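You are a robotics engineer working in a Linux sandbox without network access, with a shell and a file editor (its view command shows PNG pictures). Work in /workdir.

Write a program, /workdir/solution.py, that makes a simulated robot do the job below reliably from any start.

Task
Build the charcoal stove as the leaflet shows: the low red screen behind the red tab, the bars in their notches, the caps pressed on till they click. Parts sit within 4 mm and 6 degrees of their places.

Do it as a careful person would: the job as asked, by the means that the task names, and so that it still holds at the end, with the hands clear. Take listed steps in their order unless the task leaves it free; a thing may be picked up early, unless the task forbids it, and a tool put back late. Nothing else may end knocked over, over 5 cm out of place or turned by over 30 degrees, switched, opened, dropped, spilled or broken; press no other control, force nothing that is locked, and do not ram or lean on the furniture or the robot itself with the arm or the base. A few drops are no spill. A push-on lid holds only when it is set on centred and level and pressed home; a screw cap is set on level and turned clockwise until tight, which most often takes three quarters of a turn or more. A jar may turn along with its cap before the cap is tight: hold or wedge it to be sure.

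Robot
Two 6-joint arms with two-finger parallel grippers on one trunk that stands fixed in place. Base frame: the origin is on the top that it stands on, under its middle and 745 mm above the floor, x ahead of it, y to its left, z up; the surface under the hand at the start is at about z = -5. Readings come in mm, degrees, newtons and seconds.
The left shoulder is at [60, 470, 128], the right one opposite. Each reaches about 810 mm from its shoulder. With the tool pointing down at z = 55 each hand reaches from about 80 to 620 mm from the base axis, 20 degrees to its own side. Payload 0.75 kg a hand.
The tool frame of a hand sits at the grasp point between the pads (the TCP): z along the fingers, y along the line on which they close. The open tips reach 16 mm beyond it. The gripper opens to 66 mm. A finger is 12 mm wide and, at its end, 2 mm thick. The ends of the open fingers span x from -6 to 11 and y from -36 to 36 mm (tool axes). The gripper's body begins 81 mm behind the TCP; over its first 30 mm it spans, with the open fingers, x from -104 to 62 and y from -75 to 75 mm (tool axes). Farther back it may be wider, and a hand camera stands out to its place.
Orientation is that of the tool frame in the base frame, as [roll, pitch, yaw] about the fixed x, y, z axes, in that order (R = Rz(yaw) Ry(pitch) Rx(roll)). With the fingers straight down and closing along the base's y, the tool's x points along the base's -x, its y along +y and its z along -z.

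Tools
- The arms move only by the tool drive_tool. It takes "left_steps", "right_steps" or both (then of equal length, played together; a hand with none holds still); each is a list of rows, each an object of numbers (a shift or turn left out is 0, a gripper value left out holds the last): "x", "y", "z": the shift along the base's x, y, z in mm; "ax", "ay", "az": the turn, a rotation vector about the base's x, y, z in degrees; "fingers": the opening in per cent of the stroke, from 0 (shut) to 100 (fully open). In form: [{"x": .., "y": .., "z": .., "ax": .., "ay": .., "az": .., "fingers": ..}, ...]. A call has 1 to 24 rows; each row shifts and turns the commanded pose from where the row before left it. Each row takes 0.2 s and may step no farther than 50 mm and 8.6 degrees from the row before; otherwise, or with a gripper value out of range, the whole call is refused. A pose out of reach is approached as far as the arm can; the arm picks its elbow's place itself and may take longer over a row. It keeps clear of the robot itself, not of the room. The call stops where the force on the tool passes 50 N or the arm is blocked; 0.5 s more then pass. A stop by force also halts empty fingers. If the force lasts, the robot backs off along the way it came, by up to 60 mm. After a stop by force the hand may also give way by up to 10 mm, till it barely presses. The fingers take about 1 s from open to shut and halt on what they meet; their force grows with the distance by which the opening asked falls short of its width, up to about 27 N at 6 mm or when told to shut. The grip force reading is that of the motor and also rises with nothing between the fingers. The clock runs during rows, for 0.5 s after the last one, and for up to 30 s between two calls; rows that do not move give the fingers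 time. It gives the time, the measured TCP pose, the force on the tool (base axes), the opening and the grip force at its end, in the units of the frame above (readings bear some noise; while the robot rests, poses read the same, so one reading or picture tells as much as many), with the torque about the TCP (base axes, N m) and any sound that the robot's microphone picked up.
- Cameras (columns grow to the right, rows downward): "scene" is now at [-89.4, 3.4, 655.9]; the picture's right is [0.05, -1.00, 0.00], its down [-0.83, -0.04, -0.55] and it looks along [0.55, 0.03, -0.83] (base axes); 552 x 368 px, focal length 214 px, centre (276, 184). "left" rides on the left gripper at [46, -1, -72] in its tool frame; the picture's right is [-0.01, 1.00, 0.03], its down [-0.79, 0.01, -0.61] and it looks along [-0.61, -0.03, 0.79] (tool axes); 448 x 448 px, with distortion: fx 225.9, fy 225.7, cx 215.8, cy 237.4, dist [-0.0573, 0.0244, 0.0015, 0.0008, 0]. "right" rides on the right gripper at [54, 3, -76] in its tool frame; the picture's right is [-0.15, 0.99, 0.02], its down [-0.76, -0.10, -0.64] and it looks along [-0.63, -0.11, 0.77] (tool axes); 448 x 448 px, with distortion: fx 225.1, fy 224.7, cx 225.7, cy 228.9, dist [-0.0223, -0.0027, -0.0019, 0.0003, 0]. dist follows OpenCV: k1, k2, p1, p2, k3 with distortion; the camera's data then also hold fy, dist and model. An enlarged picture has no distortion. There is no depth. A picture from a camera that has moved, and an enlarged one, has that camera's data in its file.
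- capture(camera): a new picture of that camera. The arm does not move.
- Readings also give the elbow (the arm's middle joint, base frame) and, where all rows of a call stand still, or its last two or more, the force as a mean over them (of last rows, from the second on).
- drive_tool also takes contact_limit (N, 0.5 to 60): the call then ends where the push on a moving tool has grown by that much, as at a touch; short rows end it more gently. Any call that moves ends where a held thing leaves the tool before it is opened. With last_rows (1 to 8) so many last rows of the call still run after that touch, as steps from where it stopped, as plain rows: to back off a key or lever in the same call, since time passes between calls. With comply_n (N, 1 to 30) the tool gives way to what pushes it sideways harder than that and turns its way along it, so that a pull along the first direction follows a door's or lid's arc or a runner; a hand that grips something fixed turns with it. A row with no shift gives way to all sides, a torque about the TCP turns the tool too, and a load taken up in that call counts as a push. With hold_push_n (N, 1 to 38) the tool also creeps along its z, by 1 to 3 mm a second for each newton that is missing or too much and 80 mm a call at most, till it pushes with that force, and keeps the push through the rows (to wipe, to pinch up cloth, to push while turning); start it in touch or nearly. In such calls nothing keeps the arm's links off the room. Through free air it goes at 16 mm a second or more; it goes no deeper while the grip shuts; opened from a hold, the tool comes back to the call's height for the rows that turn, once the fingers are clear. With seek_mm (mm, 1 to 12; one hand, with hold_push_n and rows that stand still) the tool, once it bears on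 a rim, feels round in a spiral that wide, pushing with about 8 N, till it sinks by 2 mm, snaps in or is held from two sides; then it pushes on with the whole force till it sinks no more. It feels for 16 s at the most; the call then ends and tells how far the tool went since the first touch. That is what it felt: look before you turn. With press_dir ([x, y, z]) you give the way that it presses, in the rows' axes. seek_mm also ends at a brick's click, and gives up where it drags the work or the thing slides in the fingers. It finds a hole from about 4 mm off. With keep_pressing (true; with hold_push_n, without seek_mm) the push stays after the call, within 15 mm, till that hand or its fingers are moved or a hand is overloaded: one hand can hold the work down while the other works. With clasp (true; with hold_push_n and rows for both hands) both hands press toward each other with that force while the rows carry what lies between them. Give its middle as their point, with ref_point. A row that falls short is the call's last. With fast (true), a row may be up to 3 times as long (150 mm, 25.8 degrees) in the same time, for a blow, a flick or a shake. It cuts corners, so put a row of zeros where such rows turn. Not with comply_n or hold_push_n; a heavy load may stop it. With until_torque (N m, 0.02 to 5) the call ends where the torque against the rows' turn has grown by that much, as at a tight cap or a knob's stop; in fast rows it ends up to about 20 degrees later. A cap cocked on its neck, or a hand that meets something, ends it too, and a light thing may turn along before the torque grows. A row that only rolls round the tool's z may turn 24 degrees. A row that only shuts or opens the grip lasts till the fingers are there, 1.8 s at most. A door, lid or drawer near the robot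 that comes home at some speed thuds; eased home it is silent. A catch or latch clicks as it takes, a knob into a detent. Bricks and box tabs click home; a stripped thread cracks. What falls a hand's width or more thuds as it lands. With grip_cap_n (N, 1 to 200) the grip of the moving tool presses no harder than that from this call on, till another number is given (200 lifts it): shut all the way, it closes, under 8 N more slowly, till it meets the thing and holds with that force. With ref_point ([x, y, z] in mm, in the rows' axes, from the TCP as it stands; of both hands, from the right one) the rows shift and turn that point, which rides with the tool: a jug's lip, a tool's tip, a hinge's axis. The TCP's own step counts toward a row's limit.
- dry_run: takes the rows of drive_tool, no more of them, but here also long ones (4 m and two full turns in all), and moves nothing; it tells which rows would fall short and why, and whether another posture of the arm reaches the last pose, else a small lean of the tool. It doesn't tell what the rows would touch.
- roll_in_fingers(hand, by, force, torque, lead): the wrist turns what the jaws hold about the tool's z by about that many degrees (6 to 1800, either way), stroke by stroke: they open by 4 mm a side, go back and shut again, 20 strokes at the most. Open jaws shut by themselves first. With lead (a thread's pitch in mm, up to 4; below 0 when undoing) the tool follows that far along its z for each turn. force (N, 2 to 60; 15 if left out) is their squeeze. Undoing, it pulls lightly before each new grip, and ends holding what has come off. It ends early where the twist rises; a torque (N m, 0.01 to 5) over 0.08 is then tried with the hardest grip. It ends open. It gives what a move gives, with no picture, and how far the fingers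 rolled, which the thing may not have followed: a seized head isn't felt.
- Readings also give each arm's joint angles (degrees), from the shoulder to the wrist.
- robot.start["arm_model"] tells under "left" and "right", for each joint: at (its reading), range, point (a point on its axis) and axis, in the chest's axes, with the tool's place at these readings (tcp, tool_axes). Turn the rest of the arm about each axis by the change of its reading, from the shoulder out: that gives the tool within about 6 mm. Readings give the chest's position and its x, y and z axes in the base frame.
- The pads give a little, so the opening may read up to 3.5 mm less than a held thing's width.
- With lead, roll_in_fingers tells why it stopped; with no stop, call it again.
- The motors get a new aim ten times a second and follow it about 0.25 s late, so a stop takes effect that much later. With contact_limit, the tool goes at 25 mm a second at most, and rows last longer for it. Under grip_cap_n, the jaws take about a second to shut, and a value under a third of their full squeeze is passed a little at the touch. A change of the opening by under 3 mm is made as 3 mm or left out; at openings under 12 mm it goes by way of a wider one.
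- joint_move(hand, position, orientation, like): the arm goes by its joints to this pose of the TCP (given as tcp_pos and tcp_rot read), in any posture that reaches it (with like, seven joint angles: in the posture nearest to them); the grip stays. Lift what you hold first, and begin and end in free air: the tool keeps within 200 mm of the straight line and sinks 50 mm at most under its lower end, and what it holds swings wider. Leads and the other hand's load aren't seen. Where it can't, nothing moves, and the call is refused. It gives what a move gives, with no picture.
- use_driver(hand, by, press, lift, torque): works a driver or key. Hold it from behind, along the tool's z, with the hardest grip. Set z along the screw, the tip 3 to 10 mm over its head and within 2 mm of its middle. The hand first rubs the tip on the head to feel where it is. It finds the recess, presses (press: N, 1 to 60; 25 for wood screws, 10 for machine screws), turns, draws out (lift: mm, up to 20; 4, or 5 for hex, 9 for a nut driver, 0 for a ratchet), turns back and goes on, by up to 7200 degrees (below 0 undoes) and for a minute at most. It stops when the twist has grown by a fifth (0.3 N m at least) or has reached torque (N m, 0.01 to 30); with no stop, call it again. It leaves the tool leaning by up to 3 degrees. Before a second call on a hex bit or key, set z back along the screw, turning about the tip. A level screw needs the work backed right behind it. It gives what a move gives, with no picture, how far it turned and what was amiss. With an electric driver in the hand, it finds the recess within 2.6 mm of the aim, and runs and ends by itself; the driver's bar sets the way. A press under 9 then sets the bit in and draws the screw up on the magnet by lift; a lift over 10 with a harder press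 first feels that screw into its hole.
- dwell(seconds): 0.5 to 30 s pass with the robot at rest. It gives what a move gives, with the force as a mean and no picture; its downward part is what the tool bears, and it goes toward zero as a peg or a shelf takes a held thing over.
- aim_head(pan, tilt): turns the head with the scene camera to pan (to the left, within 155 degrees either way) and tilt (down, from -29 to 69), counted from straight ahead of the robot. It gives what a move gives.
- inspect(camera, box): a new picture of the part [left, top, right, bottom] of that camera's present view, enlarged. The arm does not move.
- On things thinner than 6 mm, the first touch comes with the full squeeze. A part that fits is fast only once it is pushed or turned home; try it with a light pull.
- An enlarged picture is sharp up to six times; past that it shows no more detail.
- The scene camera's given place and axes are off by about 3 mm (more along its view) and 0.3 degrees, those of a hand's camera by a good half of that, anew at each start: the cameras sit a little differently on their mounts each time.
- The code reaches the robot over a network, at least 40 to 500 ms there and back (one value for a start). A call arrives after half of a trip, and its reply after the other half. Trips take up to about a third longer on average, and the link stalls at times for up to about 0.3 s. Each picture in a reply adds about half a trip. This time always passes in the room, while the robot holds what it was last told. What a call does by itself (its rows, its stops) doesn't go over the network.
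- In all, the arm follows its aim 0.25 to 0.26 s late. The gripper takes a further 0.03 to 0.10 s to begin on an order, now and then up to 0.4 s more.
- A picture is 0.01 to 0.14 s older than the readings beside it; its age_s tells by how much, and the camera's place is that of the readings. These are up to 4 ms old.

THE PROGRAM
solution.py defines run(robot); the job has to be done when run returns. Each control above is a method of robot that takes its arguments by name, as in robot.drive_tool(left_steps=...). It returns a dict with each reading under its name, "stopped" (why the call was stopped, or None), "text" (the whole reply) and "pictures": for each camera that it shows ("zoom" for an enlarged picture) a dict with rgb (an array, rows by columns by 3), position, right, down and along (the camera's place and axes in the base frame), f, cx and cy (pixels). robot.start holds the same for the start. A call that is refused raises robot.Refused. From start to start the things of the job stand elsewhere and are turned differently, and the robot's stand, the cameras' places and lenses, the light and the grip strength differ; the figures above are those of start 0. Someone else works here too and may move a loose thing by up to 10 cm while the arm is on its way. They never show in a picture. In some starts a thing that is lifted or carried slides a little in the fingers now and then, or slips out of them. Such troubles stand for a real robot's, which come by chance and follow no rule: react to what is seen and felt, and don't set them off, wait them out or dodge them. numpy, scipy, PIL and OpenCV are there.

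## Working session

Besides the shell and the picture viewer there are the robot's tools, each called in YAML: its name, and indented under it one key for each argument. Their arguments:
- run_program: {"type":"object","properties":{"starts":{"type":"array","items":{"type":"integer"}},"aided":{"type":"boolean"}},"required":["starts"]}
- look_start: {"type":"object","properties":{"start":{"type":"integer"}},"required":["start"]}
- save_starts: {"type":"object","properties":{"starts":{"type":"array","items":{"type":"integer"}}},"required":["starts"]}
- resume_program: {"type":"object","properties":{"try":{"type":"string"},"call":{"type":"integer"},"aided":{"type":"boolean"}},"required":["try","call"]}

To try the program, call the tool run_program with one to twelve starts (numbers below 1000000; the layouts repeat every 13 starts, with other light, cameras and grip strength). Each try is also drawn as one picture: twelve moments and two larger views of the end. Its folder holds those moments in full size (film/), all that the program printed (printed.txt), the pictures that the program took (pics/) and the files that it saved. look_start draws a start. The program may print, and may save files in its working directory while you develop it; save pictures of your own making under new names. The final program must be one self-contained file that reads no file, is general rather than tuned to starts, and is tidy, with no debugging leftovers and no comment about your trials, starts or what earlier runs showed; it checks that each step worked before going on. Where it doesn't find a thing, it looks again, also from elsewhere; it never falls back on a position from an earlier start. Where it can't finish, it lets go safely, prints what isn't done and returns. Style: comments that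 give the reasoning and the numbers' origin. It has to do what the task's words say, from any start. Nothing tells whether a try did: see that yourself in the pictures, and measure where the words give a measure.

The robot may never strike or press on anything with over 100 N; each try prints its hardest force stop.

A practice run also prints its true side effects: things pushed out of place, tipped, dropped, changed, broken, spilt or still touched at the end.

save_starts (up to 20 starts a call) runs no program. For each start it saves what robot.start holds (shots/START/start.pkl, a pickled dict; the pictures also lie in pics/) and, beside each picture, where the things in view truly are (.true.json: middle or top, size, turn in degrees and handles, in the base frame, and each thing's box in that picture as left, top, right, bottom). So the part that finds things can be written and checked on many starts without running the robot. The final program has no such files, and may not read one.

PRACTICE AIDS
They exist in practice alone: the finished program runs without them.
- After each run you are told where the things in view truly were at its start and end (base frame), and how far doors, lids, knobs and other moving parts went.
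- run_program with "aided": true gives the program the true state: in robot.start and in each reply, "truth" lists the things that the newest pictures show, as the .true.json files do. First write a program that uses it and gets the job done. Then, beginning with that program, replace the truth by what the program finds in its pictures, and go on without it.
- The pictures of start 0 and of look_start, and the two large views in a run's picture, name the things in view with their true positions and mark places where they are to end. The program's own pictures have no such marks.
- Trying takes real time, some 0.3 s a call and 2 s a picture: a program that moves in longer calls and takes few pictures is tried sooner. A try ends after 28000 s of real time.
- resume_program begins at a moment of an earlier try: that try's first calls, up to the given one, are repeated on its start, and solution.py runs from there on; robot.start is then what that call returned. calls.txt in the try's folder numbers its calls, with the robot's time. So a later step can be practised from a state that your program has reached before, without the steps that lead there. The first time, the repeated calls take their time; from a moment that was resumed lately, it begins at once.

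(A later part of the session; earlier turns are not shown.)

```bash
cd /workdir && cat src/e_vision.py
```

```text
# ----------------------------------------------------------------------------
# Sight: the models' edges are matched with the pictures' edges
# ----------------------------------------------------------------------------
DIRECTIONS = 12  # edge directions that the coarse search tells apart
# The kit's colours: hue, its tolerance, and the least strength.
HUES = {"red": (4, 17, 0.33), "gold": (50, 14, 0.36), "brown": (30, 18, 0.16), "green": (125, 40, 0.06), "blue": (-148, 32, 0.1)}


def direction_of(normals):
    return np.round(np.arctan2(normals[..., 1], normals[..., 0]) / np.pi * DIRECTIONS).astype(int) % DIRECTIONS


def distances_from(masks):
    """For each mask, every pixel's distance from it, as bytes that count quarter pixels."""
    return np.array([np.uint8(4 * cv2.distanceTransform(np.uint8(~mask), cv2.DIST_L2, 3).clip(0, 63)) for mask in masks])


class View:
    """A picture without distortion. It is valid as long as its camera has not moved."""

    def __init__(self, rgb, f, centre, camera, arms):
        self.rgb, self.f, self.centre, self.camera = rgb, f, np.array(centre) - 0.5, camera
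        self.size = np.array(rgb.shape[1::-1])
        self.log = np.log(rgb.astype(np.float32) + 25)  # contrast counts alike in light and shade
        hidden, self.hulls = np.zeros(rgb.shape[:2], np.uint8), []
        for arm in arms:
            solids = arm.solids()
            for solid in solids[:4] if camera is arm.camera else solids:  # its own camera sees the fingers only
                self.hulls.append(ConvexHull(solid).equations)
                if apply(inv(camera.pose), solid)[:, 2].min() > 1:
                    cv2.fillConvexPoly(hidden, cv2.convexHull(self.pixels(solid).clip(-2e4, 2e4).astype(np.int32)), 1)
        self.free = cv2.dilate(hidden, np.ones((9, 9)), borderValue=1) == 0  # away from the arms and the picture's rim

    def pixels(self, points):
        c = apply(inv(self.camera.pose), points)
        return self.centre + self.f * c[..., :2] / np.maximum(c[..., 2:], 1)

    def on_level(self, pixels, z):
        """Where the rays through these pixels meet the level z."""
        C = self.camera.pose
        rays = np.c_[(pixels - self.centre) / self.f, np.ones(len(pixels))] @ C[:3, :3].T
        return C[:3, 3] + rays * (z - C[2, 3]) / np.minimum(rays[:, 2:], -1e-3)

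    def at(self, image, pixels):
        i = (pixels + 0.5).astype(int).clip(0, self.size - 1)
        return image[i[..., 1], i[..., 0]]

    def shows(self, pixels):
        return self.at(self.free, pixels)

    def sees(self, points):
        """Which points are in the picture and not behind an arm."""
        pixels = self.pixels(points)
        seen = ((pixels > 3) & (pixels < self.size - 4)).all(1)
        i = np.flatnonzero(seen & ~self.at(self.free, pixels))
        for faces in self.hulls if len(i) else ():
            seen[i] &= ~behind(faces, points[i], self.camera.pose[:3, 3], 1.5)
        return seen

    def edges(self):
        """For each direction, a mask of the edges that run across it."""
        smooth = cv2.GaussianBlur(self.log, (0, 0), 0.9)
        gx, gy = cv2.Sobel(smooth, -1, 1, 0) / 8, cv2.Sobel(smooth, -1, 0, 1) / 8
        a, b = (cv2.GaussianBlur(m.mean(2), (0, 0), 0.8) for m in (gx * gx - gy * gy, 2 * gx * gy))
        power, doubled = np.hypot(a, b), np.arctan2(b, a)
        rows, columns = np.indices(power.shape, dtype=np.float32)
        dx, dy = np.cos(doubled / 2), np.sin(doubled / 2)
        crest = power > max(6 * np.percentile(power, 40), 0.008 ** 2)  # well above the grain
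        for s in (-1, 1):
            crest &= power >= 0.95 * cv2.remap(power, columns + s * dx, rows + s * dy, cv2.INTER_LINEAR)
        return np.array([crest & (np.cos(doubled - 2 * np.pi * k / DIRECTIONS) > 0.85) for k in range(DIRECTIONS)])

    def distances(self):
        return distances_from(self.edges)

    def edge_distance(self, pixels, normals, distances=None):
        """Pixels from each place to the nearest edge that runs across its normal."""
        i = (pixels + 0.5).astype(int).clip(0, self.size - 1)
        return (self.distances if distances is None else distances)[direction_of(normals), i[..., 1], i[..., 0]] / np.float32(4)

    def masks(self):
        """For each of the kit's colours, where it shows."""
        smooth = cv2.GaussianBlur(self.log, (0, 0), 1.2)
        light = smooth.mean(2)
        tint = smooth - light[..., None]
        # The table is grey and fills most of the middle: it gives white balance and exposure.
        middle = self.pixels(spots(range(0, 500, 10), range(-300, 500, 10), [0]))
        middle = middle[self.shows(middle)]
        tint, light = tint - np.median(self.at(tint, middle), 0), light - np.percentile(self.at(light, middle), 70)
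        r, g, b = np.moveaxis(tint, 2, 0)
        hue, strength = np.arctan2(np.sqrt(3) * (g - b), 2 * r - g - b) / DEG, np.linalg.norm(tint, axis=2)
        masks = {name: (abs(wrap(hue - centre)) < width) & (strength > least) for name, (centre, width, least) in HUES.items()}
        return dict(masks, plain=strength < 0.17, dark=(strength < 0.2) & (light < -0.3),
                    light=(strength < 0.2) & (light > -0.4), any=self.free)

    def edges_across(self, pixels, normals, reach):
        """Along each normal: the offsets of the edges there, and their strengths from 0 to 1."""
        steps = np.arange(-reach - 1, reach + 1.1, 0.5)
        line = pixels[:, None] + steps[:, None] * normals[:, None]
        tangents = (normals[:, ::-1] * [1, -1])[:, None]
        profile = np.mean([cv2.remap(self.log, (line + a * tangents).astype(np.float32), None, cv2.INTER_CUBIC,
                                     borderMode=cv2.BORDER_REPLICATE) for a in (-2.1, -0.7, 0.7, 2.1)], axis=0)
        slope = np.sqrt(((profile[:, 2:] - profile[:, :-2]) ** 2).mean(2))
        left, middle, right = slope[:, :-2], slope[:, 1:-1], slope[:, 2:]
        # A crest beside a much stronger one is only the camera's sharpening.
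        crest = (middle > left) & (middle >= right) & (middle > 0.4 * ndimage.maximum_filter1d(middle, 9, axis=1))
        offsets = steps[2:-2] + np.where(crest, 0.25 * (left - right) / np.minimum(left - 2 * middle + right, -1e-9), 0)
        return offsets, np.where(crest, middle ** 3 / (middle ** 3 + 0.045 ** 3), 0)


class Trace:
    """The edge points of one thing that one view should show, and how they follow the unknowns."""

    def __init__(self, sight, view, thing, most=700):
        self.view, self.thing, self.sight = view, thing, sight
        shape, T, k = thing.shape, thing.pose, sight.k
        eye = view.camera.pose[:3, 3]
        i = shape.facing(apply(inv(T), eye) / k)
        i = i[view.sees(apply(T, shape.points[i] * k))]
        share = min(1.0, 1.5 * most / max(len(i), 1))
        i = i[:round(len(i) * share)]
        for other in sight.things + ([] if thing in sight.things else [thing]):
            to_other = inv(other.pose)
            points, local_eye = apply(to_other @ T, shape.points[i] * k) / k, apply(to_other, eye) / k
            hidden = blocked(other.shape.bounds[None], points, local_eye, 1.0)
            hidden[hidden] = blocked(other.shape.boxes, points[hidden], local_eye, -0.05 if other is thing else 0.2)
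            i = i[~hidden]
        self.points = apply(T, shape.points[i] * k)
        self.pixels = view.pixels(self.points)
        step = view.pixels(self.points + shape.tangents[i] @ T[:3, :3].T) - self.pixels
        self.normals = unit(step)[:, ::-1] * [1, -1]
        self.lengths = np.linalg.norm(step, axis=1) * EDGE_STEP / share  # pixels of edge that a point stands for
        self.zoom = view.f / np.linalg.norm(self.points - eye, axis=1)  # pixels per mm

    def rates(self, modes):
        """Pixel shifts per mode: points x 2 x modes."""
        index, C = self.sight.belief.index, self.view.camera.pose
        twist = (sum(lever.T @ modes[index[u]] for u, lever in self.thing.levers().items())
                 - sum(lever.T @ modes[index[u]] for u, lever in self.view.camera.levers().items()))
        c = apply(inv(C), self.points)
        A = (C[:3, :2].T - (c[:, :2] / c[:, 2:])[:, :, None] * C[:3, 2]) * (self.view.f / c[:, 2])[:, None, None]
        rates = np.concatenate([A, np.cross(self.points[:, None], A)], axis=2) @ twist
        growth = (self.points - self.thing.pose[:3, 3]) / self.sight.k
        return rates + (A @ growth[:, :, None]) * modes[index[self.sight.scale]]


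class Sight:
    """Takes pictures and corrects the belief by them."""

    def __init__(self, robot, belief, arms):
        self.robot, self.belief, self.arms, self.things = robot, belief, arms, []
        self.scale = belief.reset(Unknown([1.0]), 0.05)
        robot.aim_head(pan=12, tilt=58)  # from here it sees all that the arms can reach
        picture = robot.capture(camera="scene")["pictures"]["scene"]
        self.head = belief.reset(Thing(None, camera_pose(picture)), [3, 3, 6, 0.3, 0.3, 0.3])
        self.names = {self.head: "scene", **{arm.camera: arm.side for arm in arms}}
        self.random = np.random.default_rng(0)

    @property
    def k(self):
        return self.scale.value[0]

    def outline(self, thing):
        return apply(thing.pose, corners(thing.shape.bounds) * self.k)

    def raw_pixels(self, camera, points):
        """Where points lie in the camera's whole picture, and that picture's size."""
        lens = self.robot.start["pictures"][self.names[camera]]
        c = apply(inv(camera.pose), points)
        return [lens["cx"], lens["cy"]] + lens["f"] * c[:, :2] / np.maximum(c[:, 2:], 1), np.array(lens["rgb"].shape[1::-1])

    def enlarge(self, camera, low, high):
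        picture = self.robot.inspect(camera=self.names[camera], box=[int(v) for v in (*low, *high)])["pictures"]["zoom"]
        return View(picture["rgb"], picture["f"], (picture["cx"], picture["cy"]), camera, self.arms)

    def look(self, camera, points, margin=8):
        """An enlarged picture of these points; beyond six times it would show no more."""
        pixels, size = self.raw_pixels(camera, points)
        low, high = (pixels.min(0) - margin).clip(0, size), (pixels.max(0) + margin).clip(0, size)
        half = size / 2 * np.clip(((high - low) / size).max(), 1 / 6, 1)
        middle = ((low + high) / 2).clip(half, size - half)
        return self.enlarge(camera, middle - half, middle + half)

    def close_ups(self, *things):
        points = np.vstack([self.outline(thing) for thing in things])
        return [self.look(camera, points, 10) for camera in self.names]

    def traces(self, views, things, most=700):
        traces = [Trace(self, view, thing, most) for view in views for thing in things]
        return [t for t in traces if len(t.points) >= 5]

    def other_edges(self, view, things, backdrop=None):
        """The view's edges, without those of these things and of a backdrop."""
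        marks = [(direction_of(t.normals), t.pixels) for t in self.traces([view], things, 9999)]
        marks += [(backdrop[0], view.pixels(backdrop[1]))] if backdrop else []
        known = np.zeros_like(view.edges)
        for directions, pixels in marks:
            columns, rows = (pixels + 0.5).astype(int).clip(0, view.size - 1).T
            known[directions, rows, columns] = True
        return view.edges & (distances_from(known) > 2 * 4)

    def backdrop(self, view, parts):
        """The edges that will stay when the parts are gone, as directions and rough places in the room."""
        directions, rows, columns = np.nonzero(self.other_edges(view, parts))
        return directions, view.on_level(np.c_[columns, rows], 20)

    def tally(self, views, things):
        """Lengths in pixels: of the things' edges that the views show in their places, and of all that they should."""
        hits = total = 0.0
        for t in self.traces(views, things):
            offsets, strengths = t.view.edges_across(t.pixels, t.normals, 4)
            near = abs(offsets) < np.clip(0.4 * t.zoom, 1.1, 2.5)[:, None]
            aligned = t.view.edge_distance(t.pixels, t.normals) < 3.5
            hits += t.lengths @ (((strengths * near).max(1) > 0.2) & aligned)
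            total += t.lengths.sum()
        return hits, total

    def match(self, views, things):
        hits, total = self.tally(views, things)
        return hits / max(total, 60.0)  # a few pixels of edge prove nothing

    def search(self, traces, modes):
        """The likeliest of many guesses drawn from the belief, refined by drawing round the best."""
        rates = [t.rates(modes) for t in traces]
        flat = np.concatenate(rates).reshape(-1, modes.shape[1])
        _, doubt, axes = np.linalg.svd(flat / np.sqrt(len(flat) / 2), full_matrices=False)
        axes, doubt = axes[doubt > 0.4], doubt[doubt > 0.4]  # in pixels
        if norm(doubt) < 1.5:
            return np.zeros(modes.shape[1])
        rates = [(r @ axes.T).astype(np.float32) for r in rates]
        total = sum(np.sqrt(t.lengths).sum() for t in traces)
        guesses = self.random.normal(size=(3000, len(doubt))) * self.random.uniform(0.2, 1.6, (3000, 1))
        for width in np.geomspace(max(norm(doubt) / 4, 1.6), 1.2, 3 + int(np.log2(norm(doubt)))):
            score = -0.003 * (guesses ** 2).sum(1)
            for t, r in zip(traces, rates):
                d = t.view.edge_distance(t.pixels.astype(np.float32) + np.tensordot(guesses.astype(np.float32), r, (1, 2)), t.normals)
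                score += 1 / (1 + (d / width) ** 2) @ np.sqrt(t.lengths) / total
            best = guesses[np.argsort(-score)[:40]]
            scatter = self.random.normal(size=(1200, len(doubt))) * self.random.uniform(0.2, 1.2, (1200, 1))
            guesses = np.vstack([best, np.repeat(best, 30, 0) + scatter * np.minimum(width / doubt, 0.6)])
        return best[0] @ axes

    def fit(self, views, things, least=0.45, only=None):
        """Correct the belief so that the things' edges meet the views'.

        Returns the share of edges that then match. Below least, or where it
        would take an unlikely change, the belief stays as it was and 0 is returned.
        """
        belief, saved = self.belief, self.belief.save()
        unknowns = {u: None for item in things + [v.camera for v in views] for u in item.levers()}
        modes = belief.modes(only or [self.scale, *unknowns])
        traces = self.traces(views, things, 60 + 200 // (len(views) * len(things)))
        if not traces:
            return 0.0
        z = self.search(traces, modes)
        belief.move(modes @ z)
        for reach, widths in ((6, (2.0, 1.4)), (4, (1.4, 1.0)), (3, (0.8, 0.7))):
            traces = self.traces(views, things)
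            if not traces:
                belief.restore(saved)
                return 0.0
            J = np.concatenate([np.einsum("na,nam->nm", t.normals, t.rates(modes)) for t in traces])
            offsets, strengths = map(np.concatenate, zip(*[t.view.edges_across(t.pixels, t.normals, reach) for t in traces]))
            # Errors run along an edge: 25 pixels of it count as one measurement,
            # good to half a pixel plus the 0.15 mm by which bevels shift it.
            trust = np.concatenate([np.minimum(t.lengths / 25, 1) / (0.25 + (0.15 * t.zoom) ** 2) for t in traces])
            step = np.zeros(len(z))
            for width in np.repeat(widths, 3):
                pull = strengths * np.exp(-0.5 * ((offsets - (J @ step)[:, None]) / width) ** 2)
                total = pull.sum(1) + 1e-9
                weighted = J.T * (trust * total / (total + 0.2))
                information = weighted @ J + np.eye(len(z))
                step = np.linalg.solve(information, weighted @ ((pull * offsets).sum(1) / total) - z)
            z = z + step
            belief.move(modes @ step)
        quality = self.match(views, things)
        if quality < least or z @ z > 60:
            debug_fit(self, views, things, quality, z, False)  #DBG
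            belief.restore(saved)
            return 0.0
        belief.cov -= modes @ (np.eye(len(z)) - np.linalg.inv(information)) @ modes.T
        debug_fit(self, views, things, quality, z, True)  #DBG
        return quality

    def survey(self, camera, points):
        """The camera's picture, enlarged piece by piece over these points to about a pixel per mm of table."""
        pixels, size = self.raw_pixels(camera, points)
        whole = self.enlarge(camera, (0, 0), size)
        zoom = camera.pose[2, 3] / whole.f
        canvas = cv2.warpAffine(whole.rgb, np.array([[zoom, 0, 0], [0, zoom, 0]]), tuple((size * zoom).astype(int)),
                                flags=cv2.INTER_CUBIC, borderMode=cv2.BORDER_REPLICATE)
        plain = canvas.astype(np.float32)
        low, high, tile = pixels.min(0).clip(0, size), pixels.max(0).clip(0, size), size / zoom
        low = np.minimum(low, size - tile)
        starts = [np.linspace(a, max(a, b - t), int((b - a) / (t - 3)) + 1) for a, b, t in zip(low, high, tile)]
        for start in itertools.product(*starts):
            piece = self.enlarge(camera, start, start + tile)
            s = zoom * whole.f / piece.f
            M = np.c_[s * np.eye(2), zoom * whole.centre - s * piece.centre]
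            rgb = cv2.warpAffine(piece.rgb, M, canvas.shape[1::-1], flags=cv2.INTER_CUBIC, borderMode=cv2.BORDER_REPLICATE)
            inside = cv2.warpAffine(np.ones(piece.free.shape, np.uint8), M, canvas.shape[1::-1], flags=cv2.INTER_NEAREST) > 0
            gain = np.median((plain[inside] + 1) / (rgb[inside] + 1.0), axis=0)  # each piece has its own exposure
            canvas[inside] = (rgb[inside] * gain).clip(0, 255)
        return View(canvas, zoom * whole.f, zoom * whole.centre + 0.5, camera, self.arms)
```

```bash
cd /workdir && cat src/a_geom.py src/b_shapes.py src/c_belief.py
```

```text
import collections
import contextlib
import functools
import itertools
import re

import cv2
import numpy as np
from scipy import ndimage
from scipy.spatial import ConvexHull
from scipy.spatial.transform import Rotation

# ----------------------------------------------------------------------------
# Poses: 4 x 4 matrices, lengths in mm, angles in degrees
# ----------------------------------------------------------------------------
X, Y, Z = np.eye(3)
DEG = np.pi / 180


def unit(v):
    v = np.asarray(v, float)
    return v / np.maximum(np.linalg.norm(v, axis=-1, keepdims=True), 1e-9)


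def norm(v):
    return float(np.linalg.norm(v))


def turn(rotvec):
    return cv2.Rodrigues(np.asarray(rotvec, float) * DEG)[0]


def rotvec(R):
    return Rotation.from_matrix(R[:3, :3]).as_rotvec() / DEG


def pose(p=(0, 0, 0), R=np.eye(3)):
    T = np.eye(4)
    T[:3, :3], T[:3, 3] = R, p
    return T


def flat_pose(x, y, z, yaw=0.0):
    return pose((x, y, z), turn(Z * yaw))


def inv(T):
    return pose(-T[:3, :3].T @ T[:3, 3], T[:3, :3].T)


def apply(T, points):
    return np.asarray(points, float) @ T[:3, :3].T + T[:3, 3]


def shifted(T, d):
    return pose(T[:3, 3] + d, T[:3, :3])


def nudged(T, d):
    """T moved by d = (shift, turn), both in T's own axes."""
    return T @ pose(d[:3], turn(d[3:6]))


def offset(A, B):
    """The d for which nudged(A, d) is B."""
    D = inv(A) @ B
    return np.r_[D[:3, 3], rotvec(D)]


def between(A, B, t):
    """The pose at share t of the straight way from A to B."""
    return nudged(A, offset(A, B) * t)


def yaw_of(T):
    return np.arctan2(T[1, 0], T[0, 0]) / DEG


def angle(a, b):
    return float(np.arccos(np.clip(unit(a) @ unit(b), -1, 1)) / DEG)


def wrap(a, period=360.0):
    return (a + period / 2) % period - period / 2


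def twists(T):
    """Rows: what each component of d in nudged(T, d) does, as (v, w) with dp = v + w x p."""
    axes = T[:3, :3].T
    return np.block([[axes, 0 * axes], [np.cross(T[:3, 3], axes) * DEG, axes * DEG]])


def box(xs, ys, zs):
    return np.sort(np.array([xs, ys, zs], float).T, axis=0)


def corners(b):
    return np.array(list(itertools.product(*b.T)))


def skin(solid, spacing):
    """Points over the surface of a solid with eight corners."""
    c = solid.reshape(2, 2, 2, 3)
    counts = [int(np.linalg.norm(np.diff(c, axis=i), axis=-1).max() / spacing) + 2 for i in range(3)]
    grid = np.array(list(itertools.product(*[np.linspace(0, 1, n) for n in counts])))
    grid = grid[((grid == 0) | (grid == 1)).any(1)]
    w = np.stack([1 - grid, grid], -1)
    return np.einsum("ni,nj,nk,ijkd->nd", w[:, 0], w[:, 1], w[:, 2], c)


def box_distance(boxes, points):
    """Distance of each point from the nearest box, below zero inside one."""
    d = np.maximum(boxes[:, 0] - points[:, None], points[:, None] - boxes[:, 1])
    return (np.linalg.norm(np.maximum(d, 0), axis=2) + np.minimum(d.max(2), 0)).min(1)


def blocked(boxes, points, eye, grow):
    """Which points are hidden from the eye by the boxes, these grown by so much."""
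    ray = eye - points
    ray = np.where(abs(ray) < 1e-6, 1e-6, ray)[:, None]
    a = (boxes[:, 0] - grow - points[:, None]) / ray
    b = (boxes[:, 1] + grow - points[:, None]) / ray
    enter, leave = np.minimum(a, b).max(2), np.maximum(a, b).min(2)
    return ((leave > enter) & (leave > 0) & (enter < 1)).any(1)


def behind(faces, points, eye, grow):
    """Which points are hidden from the eye by the convex solid with these face planes, grown by so much."""
    a, b = (p @ faces[:, :3].T + faces[:, 3] - grow for p in (points, eye))
    t = a / np.where(a == b, 1, a - b)
    return (np.where(a > 0, t, 0).max(1) < np.where(b > 0, t, 1).min(1)) & ~((a > 0) & (b > 0)).any(1)


# ----------------------------------------------------------------------------
# The kit. Its measures were taken from enlarged pictures; the kit's size
# varies, so all of them are multiplied by one scale that is found at run time.
# ----------------------------------------------------------------------------
PITCH = 100.0  # from the base's middle to a socket, along either side
PLATE_TOP = 18.0  # the base's plate above the table
SOCKET_TOP, TRAY_TOP, TRAY_MIDDLE = 22.0, 12.0, 41.75
POST_TOP, PIN_TOP = 120.0, 128.0
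SCREEN_HALF, TALL, LOW = 95.2, 95.0, 50.0
NOTCHES, NOTCH_DEPTH = (50.0, 0.0, -50.0), 10.0
BOARD_TOP, RAIL_TOP, RACK_FLOOR = 10.0, 18.0, 12.0  # where the loose parts rest
HOLDERS = (93.0, 31.0, -31.0, -93.0)  # the posts' places across their board
EDGE_STEP = 1.5  # spacing of the points that stand for an edge


def prism(outline, low, high, axes=(0, 1, 2), smooth=False, faint=False):
    """Edge points of an anticlockwise outline drawn out from low to high.

    A row holds the point, the edge's direction, the normals of its two faces,
    and a flag for edges that show only where they bound the silhouette.
    """
    rows = []

    def edge(a, b, n1, n2, flag):
        n = max(1, round(norm(b - a) / EDGE_STEP))
        along = (np.arange(n)[:, None] + 0.5) / n
        rows.append(np.c_[a + along * (b - a), np.tile(np.r_[unit(b - a), n1, n2, flag], (n, 1))])

    u, v, w = np.eye(3)[list(axes)]
    ring = [a * u + b * v for a, b in outline]
    sides = list(zip(ring, ring[1:] + ring[:1]))
    normals = [unit((b - a) @ v * u - (b - a) @ u * v) for a, b in sides]
    for i, (a, b) in enumerate(sides):
        edge(a + low * w, b + low * w, normals[i], -w, faint)
        edge(a + high * w, b + high * w, normals[i], w, faint)
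        edge(a + low * w, a + high * w, normals[i], normals[i - 1], smooth or faint)
    return np.vstack(rows)


def box_edges(b, faint=False):
    (x0, y0, z0), (x1, y1, z1) = b
    return prism([(x0, y0), (x1, y0), (x1, y1), (x0, y1)], z0, z1, faint=faint)


def cylinder(radius, low, high):
    a = np.arange(32) * np.pi / 16
    return prism(radius * np.c_[np.cos(a), np.sin(a)], low, high, smooth=True)


def frame(x, y, inner_x, inner_y, wall, height):
    """Four walls round an opening with these half widths."""
    ox, oy = inner_x + wall, inner_y + wall
    return ([box((x + s * inner_x, x + s * ox), (y - oy, y + oy), (0, height)) for s in (-1, 1)]
            + [box((x - ox, x + ox), (y + s * inner_y, y + s * oy), (0, height)) for s in (-1, 1)])


def spots(xs, ys, zs):
    return np.array(list(itertools.product(xs, ys, zs)), float)


class Shape:
    """A part's model. The origin is the middle of its underside, x runs along it.

    Its paint tells, by colour, some spots that show that colour from above.
    Its heft is its weight as a share of a hand's, as the arms' sag shows it.
    """

    def __init__(self, name, boxes, paint, edges=None, bulk=None, symmetry=2, heft=0.25, topples=()):
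        self.name, self.boxes, self.paint, self.symmetry, self.heft = name, np.array(boxes), paint, symmetry, heft
        self.rests = [turn(rotation) for rotation in (0 * X, *topples)]  # the ways in which it can lie
        e = np.vstack(edges or [box_edges(b) for b in boxes])
        for a, b in ((1, -1), (-1, 1)):  # where two boxes lie flush there is no edge
            e = e[box_distance(self.boxes, e[:, :3] + 0.05 * (a * e[:, 6:9] + b * e[:, 9:12])) > 0]
        # Shuffled, so that any leading share of the points covers the whole shape.
        e = np.random.default_rng(0).permutation(e)
        self.points, self.tangents = e[:, :3], e[:, 3:6]
        self.normals, self.outline_only = (e[:, 6:9], e[:, 9:12]), e[:, 12] > 0
        self.bounds = np.array([self.points.min(0), self.points.max(0)])
        self.bulk = np.array(bulk or [self.bounds])  # what a hand must keep clear of
        self.skin = np.vstack([skin(corners(b), 12) for b in self.bulk])

    def surface(self):
        return np.random.default_rng(0).permutation(np.vstack([skin(corners(b), 2.5) for b in self.boxes]))

    def exposed(self):
        """The edge points that the shape itself seldom hides."""
        votes = np.zeros(len(self.points))
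        for eye in 600 * unit(np.random.default_rng(0).normal(size=(40, 3))):
            i = self.facing(eye)
            votes[i] += np.where(blocked(self.boxes, self.points[i], eye, -0.05), -3, 1)
        return np.flatnonzero(votes > 0)

    def facing(self, eye, among=None):
        """Which edge points face an eye at this place."""
        front1, front2 = ((n[:among] * (eye - self.points[:among])).sum(1) > 0 for n in self.normals)
        return np.flatnonzero(np.where(self.outline_only[:among], front1 ^ front2, front1 | front2))


def base_shape():
    """The base's origin is on top of its plate; the red tab is on its -x side."""
    plate = box((-122, 122), (-122, 122), (-3, 0))
    boxes = [box((-134, -122), (-30, 30), (-3, 2))]
    bulk = [box((-134, 122), (-122, 122), (-PLATE_TOP, 0)), box((-82, 82), (-84, 84), (0, TRAY_TOP))]
    for y in (-1, 1):
        boxes += frame(0, y * TRAY_MIDDLE, 78.75, 38.75, 3, TRAY_TOP)
        for x in (-1, 1):
            walls = frame(x * PITCH, y * PITCH, 10.35, 10.35, 2.95, SOCKET_TOP)
            boxes += walls
            bulk.append(np.array([walls[0][0], walls[1][1]]))
    paint = {"red": spots([-128], [0, -20, 20], [2]), "plain": spots([-100, 0, 100], [-60, 60], [0])}
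    return Shape("base", boxes + [plate], paint, [box_edges(b) for b in boxes] + [box_edges(plate, True)], bulk, 1)


def board_shape():
    """The board on which posts, caps and bars wait; its origin is under the middle of the row of posts."""
    boxes = [box((-265, 31), (-130, 130), (0, BOARD_TOP))]
    boxes += [box((-253, -125), (y - 6, y + 6), (BOARD_TOP, RAIL_TOP)) for y in (-70, 70)]
    holders = [b + BOARD_TOP * Z for y in HOLDERS for b in frame(0, y, 11.3, 11.3, 4.7, 14)]
    bulk = boxes + [box((-16, 16), (y - 16, y + 16), (0, BOARD_TOP + 14)) for y in HOLDERS]
    paint = {"brown": spots([-40, -100, -250], [0, -115, -60, 60, 115], [BOARD_TOP])}
    return Shape("board", boxes + holders, paint, bulk=bulk, symmetry=1)


def grate_shape():
    handle = box((-27, 27), (-6, 6), (18, 38))
    rails = [box((-77.5, 77.5), (s * 31.5, s * 37.5), (12, 18)) for s in (-1, 1)]
    rungs = [box((x - 3, x + 3), (-31.5, 31.5), (12, 18)) for x in np.linspace(-74.5, 74.5, 10)]
    paint = {"dark": spots([0, -72, -41, 41, 72], [0, -32, 32], [18])}
    return Shape("grate", [handle] + rails + rungs, paint, bulk=[handle, box((-77.5, 77.5), (-37.5, 37.5), (0, 18))], heft=0.45)


def post_shape():
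    ribs = [box((x * 1.85, x * 10), (y * 1.85, y * 10), (0, POST_TOP)) for x in (-1, 1) for y in (-1, 1)]
    core = [box((-4, 4), (-4, 4), (0, POST_TOP)), box((-2.8, 2.8), (-2.8, 2.8), (POST_TOP, PIN_TOP))]
    pin = cylinder(4, POST_TOP, PIN_TOP - 1.5)
    pin = pin[pin[:, 12] > 0]  # of the polished pin only the sides show
    bulk = [box((-10, 10), (-10, 10), (0, POST_TOP)), box((-4, 4), (-4, 4), (0, PIN_TOP))]
    return Shape("post", ribs + core, {"any": spots([0], [0], [60, 10, 110])}, [box_edges(b) for b in ribs] + [pin], bulk, 4, topples=[90 * Y])


def screen_shape(name, colour, height, notches=()):
    h, floor = SCREEN_HALF, height - NOTCH_DEPTH
    outline = [(-h, height), (-h, 4), (4 - h, 0), (h - 4, 0), (h, 4), (h, height)]
    for x in notches:
        outline += [(x + 9.3, height), (x + 6.8, height - 2.5), (x + 6.8, floor),
                    (x - 6.8, floor), (x - 6.8, height - 2.5), (x - 9.3, height)]
    ends = [h] + [x + d for x in notches for d in (9.3, -9.3)] + [-h]
    boxes = [box((4 - h, h - 4), (-1, 1), (0, floor)), box((-h, h), (-1, 1), (4, floor))]
    boxes += [box(ends[i:i + 2], (-1, 1), (4, height)) for i in range(0, len(ends), 2)]
    paint = {colour: spots([25, -87, -70, -25, 70, 87], [0], [height - 7, height - 16])}
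    return Shape(name, boxes, paint, [prism(outline, -1, 1, axes=(0, 2, 1))], heft=height / 330, topples=[90 * X])


def cap_shape():
    boxes = [box((-a, a), (-b, b), (0, 13)) for a, b in ((12, 4.9), (9.1, 9.1), (4.9, 12))]
    bulk = [box((-a, a), (-b, b), (0, 15)) for a, b in ((13, 6), (10.5, 10.5), (6, 13))]
    paint = {"gold": spots([0, -6, 6], [0, -6, 6], [14])}
    return Shape("cap", boxes + [box((-5, 5), (-5, 5), (0, 15.5))], paint, [cylinder(13, 0, 13)], bulk, 360, heft=0, topples=[90 * Y, 180 * Y])


BASE, BOARD, GRATE, POST, CAP = base_shape(), board_shape(), grate_shape(), post_shape(), cap_shape()
TALL_SCREEN = screen_shape("tall screen", "green", TALL)
NOTCHED_SCREEN = screen_shape("notched screen", "blue", TALL, NOTCHES)
LOW_SCREEN = screen_shape("low screen", "red", LOW)
SCREENS = (TALL_SCREEN, NOTCHED_SCREEN, LOW_SCREEN)
BAR = Shape("bar", [box((-115, 115), (-6, 6), (0, 12))], {"light": spots([0, -108, -72, -36, 36, 72, 108], [0], [12])})
# The leaflet is about A3, at a scale of its own; its bulk includes the prop behind it.
LEAFLETS = [Shape("leaflet", [s * box((0, 0.5), (-210, 210), (0, 297))], {"light": s * spots([0], [0, -195, 195], [20, 280])},
                  bulk=[s * box((-8, 90), (-218, 218), (0, 305))], symmetry=1) for s in np.arange(0.85, 1.18, 0.04)]


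# ----------------------------------------------------------------------------
# What is not known exactly: one Kalman filter holds the cameras' and joints'
# errors, the kit's scale and the pose of every part
# ----------------------------------------------------------------------------
class Unknown:
    """A vector or a pose under estimation."""

    def __init__(self, value):
        self.value = np.array(value, float)
        self.size = 6 if self.value.ndim == 2 else len(self.value)

    def move(self, d):
        self.value = nudged(self.value, d) if self.value.ndim == 2 else self.value + d


class Thing(Unknown):
    """A part. Its value is its pose in its parent: the base, a hand, or None for the room."""

    def __init__(self, shape, T, parent=None):
        super().__init__(T)
        self.shape, self.parent = shape, parent

    @property
    def pose(self):
        return self.parent.pose @ self.value if self.parent else self.value

    def levers(self):
        """How the pose follows each unknown that it hangs on."""
        return {**(self.parent.levers() if self.parent else {}), self: twists(self.pose)}


class Belief:
    def __init__(self):
        self.index, self.cov = {}, np.zeros((0, 0))

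    def reset(self, item, sd, about=None):
        """Forget what was learnt of the item; it is now known to within sd."""
        if item not in self.index:
            self.index[item] = len(self.cov) + np.arange(item.size)
            self.cov = np.pad(self.cov, (0, item.size))
        self.fade(item, 0.0)
        self.loosen(item, sd, about)
        return item

    def fade(self, item, share):
        i = self.index[item]
        self.cov[i] *= share
        self.cov[:, i] *= share

    def loosen(self, item, sd, about=None):
        """Add doubt. For a pose, about is the frame on it whose shifts and turns sd means."""
        root = np.diag(np.broadcast_to(sd, item.size).astype(float))
        if about is not None:
            root = root @ twists(about) / [1, 1, 1, DEG, DEG, DEG]
        self.cov[np.ix_(self.index[item], self.index[item])] += root.T @ root

    def spread(self, item):
        return np.sqrt(np.diag(self.cov)[self.index[item]])

    def modes(self, items):
        """Columns: changes of the whole state, of unit likelihood, that span the doubt in items."""
        i = np.concatenate([self.index[item] for item in items])
        size, axes = np.linalg.eigh(self.cov[np.ix_(i, i)])
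        keep = size > 1e-10
        return self.cov[:, i] @ axes[:, keep] / np.sqrt(size[keep])

    def move(self, d):
        for item, i in self.index.items():
            item.move(d[i])

    def save(self):
        return self.cov.copy(), dict(self.index), [item.value for item in self.index]

    def restore(self, saved):
        self.cov, self.index = saved[0].copy(), dict(saved[1])
        for item, value in zip(self.index, saved[2]):
            item.value = value
```

```bash
cd /workdir && cat src/d_arm.py
```

```text
# ----------------------------------------------------------------------------
# The arms
# ----------------------------------------------------------------------------
DOWN = np.diag([-1.0, 1.0, -1.0])  # fingers straight down, closing along the base's y
STROKE = 66.0
TIP = 16.0  # the fingertips beyond the TCP
PAUSE = {"x": 0}  # a row in which the arm catches up


class Trouble(Exception):
    """A step did not work out."""


def wedge(a, b):
    """Corners of the solid between two cross sections (z, x from, x to, y from, y to)."""
    return np.array([[x, y, z] for z, *r in (a, b) for x in r[:2] for y in r[2:]], float)


# The hand in the tool frame, from the robot's data sheet and its pictures.
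FINGER = [wedge((TIP, -6, 6, 0, 2), (-46, -24, 24, 1.5, 26)), wedge((-46, -25, 25, 1.5, 29), (-81, -20, 20, 3, 30))]
PALM = [wedge((z0, x0, x1, -y, y), (z1, x0, x1, -y, y)) for x0, x1, y, z0, z1 in (
    (-36, 36, 75, -104, -81),  # the fingers' rail
    (-104, -55, 25, -140, -85),  # the bracket opposite the camera
    (-60, 25, 25, -150, -100),  # the motor
    (-25, 25, 32, -215, -150),  # the wrist
    (38, 70, 14, -95, -62))]  # the camera
FINGER_SKIN = np.vstack([skin(FINGER[0], 9), skin(FINGER[1], 15)])
PALM_SKIN = np.vstack([skin(solid, 17) for solid in PALM])


def both_fingers(points, opening):
    return [(points + Y * opening / 2) * [1, side, 1] for side in (-1, 1)]


def camera_pose(picture):
    u, _, v = np.linalg.svd(np.array([picture["right"], picture["down"], picture["along"]], float).T)
    return pose(picture["position"], u @ v)


class Lag:
    """How far each joint rests short of its command, learnt as the arm moves.

    It is the sum of a sag under weight, a constant, and friction against the
    way the joint last moved, of which a part grows with the weight.
    """

    SCATTER = np.array([0.1, 0.15, 0.23, 0.16, 0.22, 0.2])  # degrees, from call to call

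    def __init__(self):
        # Per joint: sag per metre of lever, constant, friction per metre, plain friction; measured, in degrees.
        self.terms = np.array([[0, 0, 0, 0.12], [2.5, 0, 1.5, 0.08], [1.4, 0, 0.2, 0.28],
                               [2.8, 0, 0, 0.1], [1.8, 0, 0, 0.13], [0, 0, 0, 0.13]])
        self.cov = np.zeros((6, 4, 4))
        self.loosen([0.35, 0.2, 0.25, 0.04])

    def loosen(self, sd):
        self.cov = self.cov + np.diag(np.square(sd))

    @staticmethod
    def factors(levers, heading):
        return np.c_[levers, np.ones(6), heading * abs(levers), heading * np.ones(6)]

    def expect(self, levers, heading):
        return (self.factors(levers, heading) * self.terms).sum(1)

    def learn(self, levers, heading, lag, which):
        f = self.factors(levers, heading)
        cf = np.einsum("jab,jb->ja", self.cov, f)
        sd = np.sqrt((f * cf).sum(1) + self.SCATTER ** 2)
        gain = cf * (which / sd ** 2)[:, None]
        self.terms = self.terms + gain * (lag - self.expect(levers, heading)).clip(-2 * sd, 2 * sd)[:, None]
        self.cov = self.cov - gain[:, :, None] * cf[:, None]


class Arm:
    """An arm whose true joint angles are its readings plus offsets found by sight."""

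    # What the offsets leave unexplained, in mm and degrees; it changes over about 150 mm of travel.
    SLOP, SLOP_RANGE = np.array([0.3, 0.3, 0.3, 0.07, 0.07, 0.07]), 150.0
    GIVE = np.array([0.3, 0.16, 0.14, 0.5, 0.6, 0.0])  # degrees per N m, measured by pressing on the table

    def __init__(self, robot, side, belief):
        self.robot, self.side, self.belief = robot, side, belief
        model = robot.start["arm_model"][side]
        _, shoulder, _, elbow, _, wrist, _ = np.array(model["point"])
        self.sign = np.sign(model["axis"][0][2])
        self.shoulder = shoulder + robot.start["chest position"]
        self.lengths = norm(elbow - shoulder), norm(wrist - elbow), norm(model["tcp"] - wrist)
        self.crook = angle(elbow - shoulder, Z) * np.sign((elbow - shoulder)[:2] @ (wrist - shoulder)[:2]) - model["at"][1]
        self.range = np.delete(np.array(model["range"]), 2, axis=0)  # the third entry is no joint
        self.range[4, 0] = 8  # the wrist stays bent one way, clear of its singular pose
        self.reading = robot.start
        self.q = self.read_joints()
        self.load, self.touching, self.clicked = None, False, False
        self.lag = Lag()
        self.guess_command()
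        self.offsets = belief.reset(Unknown(np.zeros(6)), [0.7, 0.8, 1.0, 2.2, 2.2, 2.5])
        self.stand = belief.reset(Unknown(pose(self.shoulder)), [3, 3, 3, 0.45, 0.45, 0.1])
        self.slop = belief.reset(Unknown(pose()), self.SLOP)
        lens = robot.start["pictures"][side]
        mount = inv(self.read_pose()) @ camera_pose(lens)
        self.camera = belief.reset(Thing(None, mount, self), [1.5, 1.5, 2.0, 0.25, 0.25, 0.25])
        # A resting hand waits high up at its side, out of the head's sight lines, and watches the table's middle.
        dip = 14 + np.arctan(lens["cy"] / lens["f"]) / DEG  # the picture's top passes over a screen held above the stove
        hand = np.sign(self.shoulder[1])
        lookout = pose((260, 410 * hand, 450), turn(Z * -78 * hand) @ turn(Y * (90 + dip)) @ turn(Z * -90))
        self.parked = self.joints(lookout @ inv(mount))

    def guess_command(self):
        """Rows count from the robot's commanded pose, which it never tells: it is about one sag above the tool."""
        self.aim, self.heading = self.q, np.zeros(6)  # the readings last aimed at, and from which side
        self.command, self.free_moves = self.command_for(self.aim, self.heading), 0

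    def read_pose(self):
        rpy = self.reading[self.side + "_tcp_rot"]
        return pose(self.reading[self.side + "_tcp_pos"], Rotation.from_euler("xyz", rpy, degrees=True).as_matrix())

    def read_joints(self):
        """The pose is read more finely than the angles, but tells them badly while the elbow is nearly straight."""
        angles, q = np.delete(self.reading[self.side + "_joint angles"], 2), self.joints(self.read_pose())
        return q if q is not None and abs(q - angles).max() < 0.8 else angles

    @property
    def opening(self):
        return self.reading[self.side + "_grip_width"]

    @property
    def pose(self):
        """The best guess of where the tool truly is."""
        return self.pose_at(self.q)

    @property
    def footing(self):
        """From where the arm is said to stand to where it stands."""
        return self.stand.value @ pose(-self.shoulder)

    def pose_at(self, q):
        return self.footing @ self.chain(q + self.offsets.value)[0] @ self.slop.value

    def levers(self, q=None):
        q = self.q if q is None else q
        _, points, axes = self.chain(q + self.offsets.value)
        return {self.offsets: np.c_[np.cross(apply(self.footing, points), axes), axes] * DEG,
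                self.stand: twists(self.stand.value), self.slop: twists(self.pose_at(q))}

    def chain(self, q):
        """The tool's pose, and a point on each joint's axis with that axis."""
        upper, fore, hand = self.lengths
        swing = turn(Z * self.sign * q[0])
        elbow = self.shoulder + upper * (swing @ turn(Y * (q[1] + self.crook)))[:, 2]
        forearm = swing @ turn(Y * (q[1] + q[2])) @ turn(Z * self.sign * q[3])
        wrist = elbow + fore * forearm[:, 2]
        R = forearm @ turn(Y * q[4]) @ turn(Z * self.sign * q[5])
        axes = [Z * self.sign, swing[:, 1], swing[:, 1], forearm[:, 2] * self.sign, forearm[:, 1], R[:, 2] * self.sign]
        return pose(wrist + hand * R[:, 2], R), np.array([self.shoulder] * 2 + [elbow] + [wrist] * 3), np.array(axes)

    def joints(self, T):
        """The elbow-up joint angles for a tool pose, None beyond the arm's length."""
        upper, fore, hand = self.lengths
        wrist = T[:3, 3] - hand * T[:3, 2] - self.shoulder
        d = norm(wrist)
        if not 60 < d < upper + fore - 0.5:
            return None
        swing = np.arctan2(wrist[1], wrist[0]) / DEG
        lean = np.arctan2(norm(wrist[:2]), wrist[2])
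        lift = (lean - np.arccos((upper ** 2 + d * d - fore ** 2) / (2 * upper * d))) / DEG - self.crook
        slope = (lean + np.arccos((fore ** 2 + d * d - upper ** 2) / (2 * fore * d))) / DEG
        W = (turn(Z * swing) @ turn(Y * slope)).T @ T[:3, :3]
        roll, bend, spin = np.arctan2([W[1, 2], norm(W[:2, 2]), W[2, 1]], [W[0, 2], W[2, 2], -W[2, 0]]) / DEG
        return np.array([self.sign * swing, lift, slope - lift, self.sign * roll, bend, self.sign * spin])

    def solve(self, T, spare=1.0):
        """The readings at which the tool truly has this pose, None without so many degrees to spare."""
        q = self.joints(inv(self.footing) @ T @ inv(self.slop.value))
        if q is None or q[2] < self.crook + 8 + 3 * spare:  # a nearly straight elbow moves in jerks
            return None
        q = q - self.offsets.value
        return q if ((q > self.range[:, 0] + spare) & (q < self.range[:, 1] - spare)).all() else None

    def solids(self):
        """Corners of convex solids that cover hand and arm, in the room."""
        shoulder, _, elbow, wrist, *_ = apply(self.footing, self.chain(self.q + self.offsets.value)[1])
        hand = [s for solid in FINGER for s in both_fingers(solid, self.opening)] + PALM
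        cube = corners(box((-1, 1), (-1, 1), (-1, 1)))
        links = [(elbow, wrist, 28), (shoulder, elbow, 45), (shoulder - 100 * Z, shoulder, 50)]
        return [apply(self.pose, s) for s in hand] + [np.vstack([a + r * cube, b + r * cube]) for a, b, r in links]

    def drive(self, rows):
        """Send rows, 24 to a call. Any stop is trouble."""
        before = self.q
        for i in range(0, len(rows), 24):
            self.reading = self.robot.drive_tool(**{self.side + "_steps": rows[i:i + 24]})
            self.clicked |= bool(re.search("heard:.*(snap|click)", self.reading["text"]))
            if self.reading["stopped"]:
                break
        self.q = self.read_joints()
        d = offset(self.chain(before)[0], self.read_pose())
        kept = np.exp(-(norm(d[:3]) + 3 * norm(d[3:])) / self.SLOP_RANGE)
        self.slop.value = between(pose(), self.slop.value, kept)
        self.belief.fade(self.slop, kept)
        self.belief.loosen(self.slop, self.SLOP * np.sqrt(1.1 - kept ** 2))
        if self.reading["stopped"]:
            self.guess_command()
            raise Trouble(self.reading["stopped"])

    def outreach(self, q):
        """How far out from the shoulder the hand's weight is."""
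        T, points, _ = self.chain(q)
        return norm(((2 * points[3] + T[:3, 3]) / 3 - self.shoulder)[:2])

    def weight_levers(self, q):
        """The lever, in metres, with which the hand's weight bears on each joint; a load adds its share."""
        T, points, axes = self.chain(q)
        weight = np.array([(2 * points[3] + T[:3, 3]) / 3] * 3 + [T[:3, 3]] * 3)
        heft = self.load.shape.heft if self.load else 0
        return (np.cross(weight - points + heft * (T[:3, 3] - points), Z) * axes).sum(1) / 1000

    def command_for(self, q, heading):
        return self.chain(q + self.lag.expect(self.weight_levers(q), heading))[0]

    def rows_to(self, T):
        d = np.r_[T[:3, 3] - self.command[:3, 3], rotvec(T[:3, :3] @ self.command[:3, :3].T)]
        n = int(max(norm(d[:3]) / 48, norm(d[3:]) / 8.4)) + 1  # a row's limits
        self.command = T
        return [dict(zip(("x", "y", "z", "ax", "ay", "az"), (d / n).tolist())) for _ in range(n)]

    def line(self, A, B, step):
        """Readings along the straight way from pose A to B, a row's step apart; None if out of reach."""
        d = offset(A, B)
        n = int(max(norm(d[:3]), 5 * norm(d[3:])) / step) + 1
        path = [self.solve(nudged(A, d * (i + 1) / n)) for i in range(n)]
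        return None if any(q is None for q in path) else path

    def follow(self, path, touching=False):
        """Go through these readings. Touching, the arm may stay behind them and presses instead."""
        T0 = self.pose  #DBG
        start, rows = self.q, []
        for goal in path:
            # A joint that need not move is commanded to the middle of its friction, where scatter does not stir it.
            moves = abs(goal - self.aim) > [0.02, 0.03, 0.05, 0.05, 0.05, 0.08]
            self.aim, self.heading = np.where(moves, goal, self.aim), np.where(moves, np.sign(goal - self.aim), self.heading)
            rows += self.rows_to(self.command_for(self.aim, self.heading))
        self.drive(rows + [PAUSE])
        levers = self.weight_levers(self.q)
        self.lag.loosen([0, 0.2 * np.sqrt(min(1, 0.03 + norm(self.q - start) / 60)), 0, 0])
        self.free_moves += not touching
        if not touching and self.free_moves <= 3:  # the first moves in free air correct the guessed command
            self.command = between(self.command, self.command_for(self.q, self.heading), 1 / self.free_moves)
        elif not touching and not self.touching:
            short = self.aim - self.q
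            self.lag.learn(levers, self.heading, self.lag.expect(levers, self.heading) + short, self.heading != 0)
        debug_move(self, T0, path, touching)  #DBG
        self.touching = touching
        if not touching:
            self.aim, self.heading = self.q, np.zeros(6)

    def straight(self, *poses, step=12.0, touching=False):
        """Go through these poses in straight lines."""
        path, last = [], self.pose_at(self.aim)
        for T in poses:
            piece = self.line(last, T, step)
            if piece is None:
                raise Trouble(f"the {self.side} hand cannot reach that far")
            path, last = path + piece, T
        self.follow(path, touching)

    def miss(self, T):
        """How far the tool is from T, in mm; a degree counts as 2 mm."""
        d = offset(self.pose, T)
        return max(norm(d[:3]), 2 * norm(d[3:]))

    def approach(self, T, run_up, within, tries=4):
        """Come to T. Friction makes small corrections erratic, so after a miss the tool takes a new run-up."""
        self.straight(T, step=7)
        for _ in range(tries - 1):
            if self.miss(T) > within:
                self.straight(shifted(T, run_up), T, step=7)

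    def press(self, newtons):
        """Bear straight down on what the last move touched: each joint is bent by its share of the force."""
        T, points, axes = self.chain(self.aim)
        torques = (np.cross(points - T[:3, 3], Z * newtons) * axes).sum(1) / 1000
        start, goal = self.command, self.command_for(self.aim + self.GIVE * torques, self.heading)
        self.drive([row for t in np.linspace(0.25, 1, 4) for row in self.rows_to(between(start, goal, t))] + [PAUSE])
        debug_move(self, self.pose, [self.aim], f"P{newtons}")  #DBG

    def fingers(self, opening):
        self.drive([{"fingers": float(np.clip(100 * opening / STROKE, 0, 100))}, PAUSE])
```

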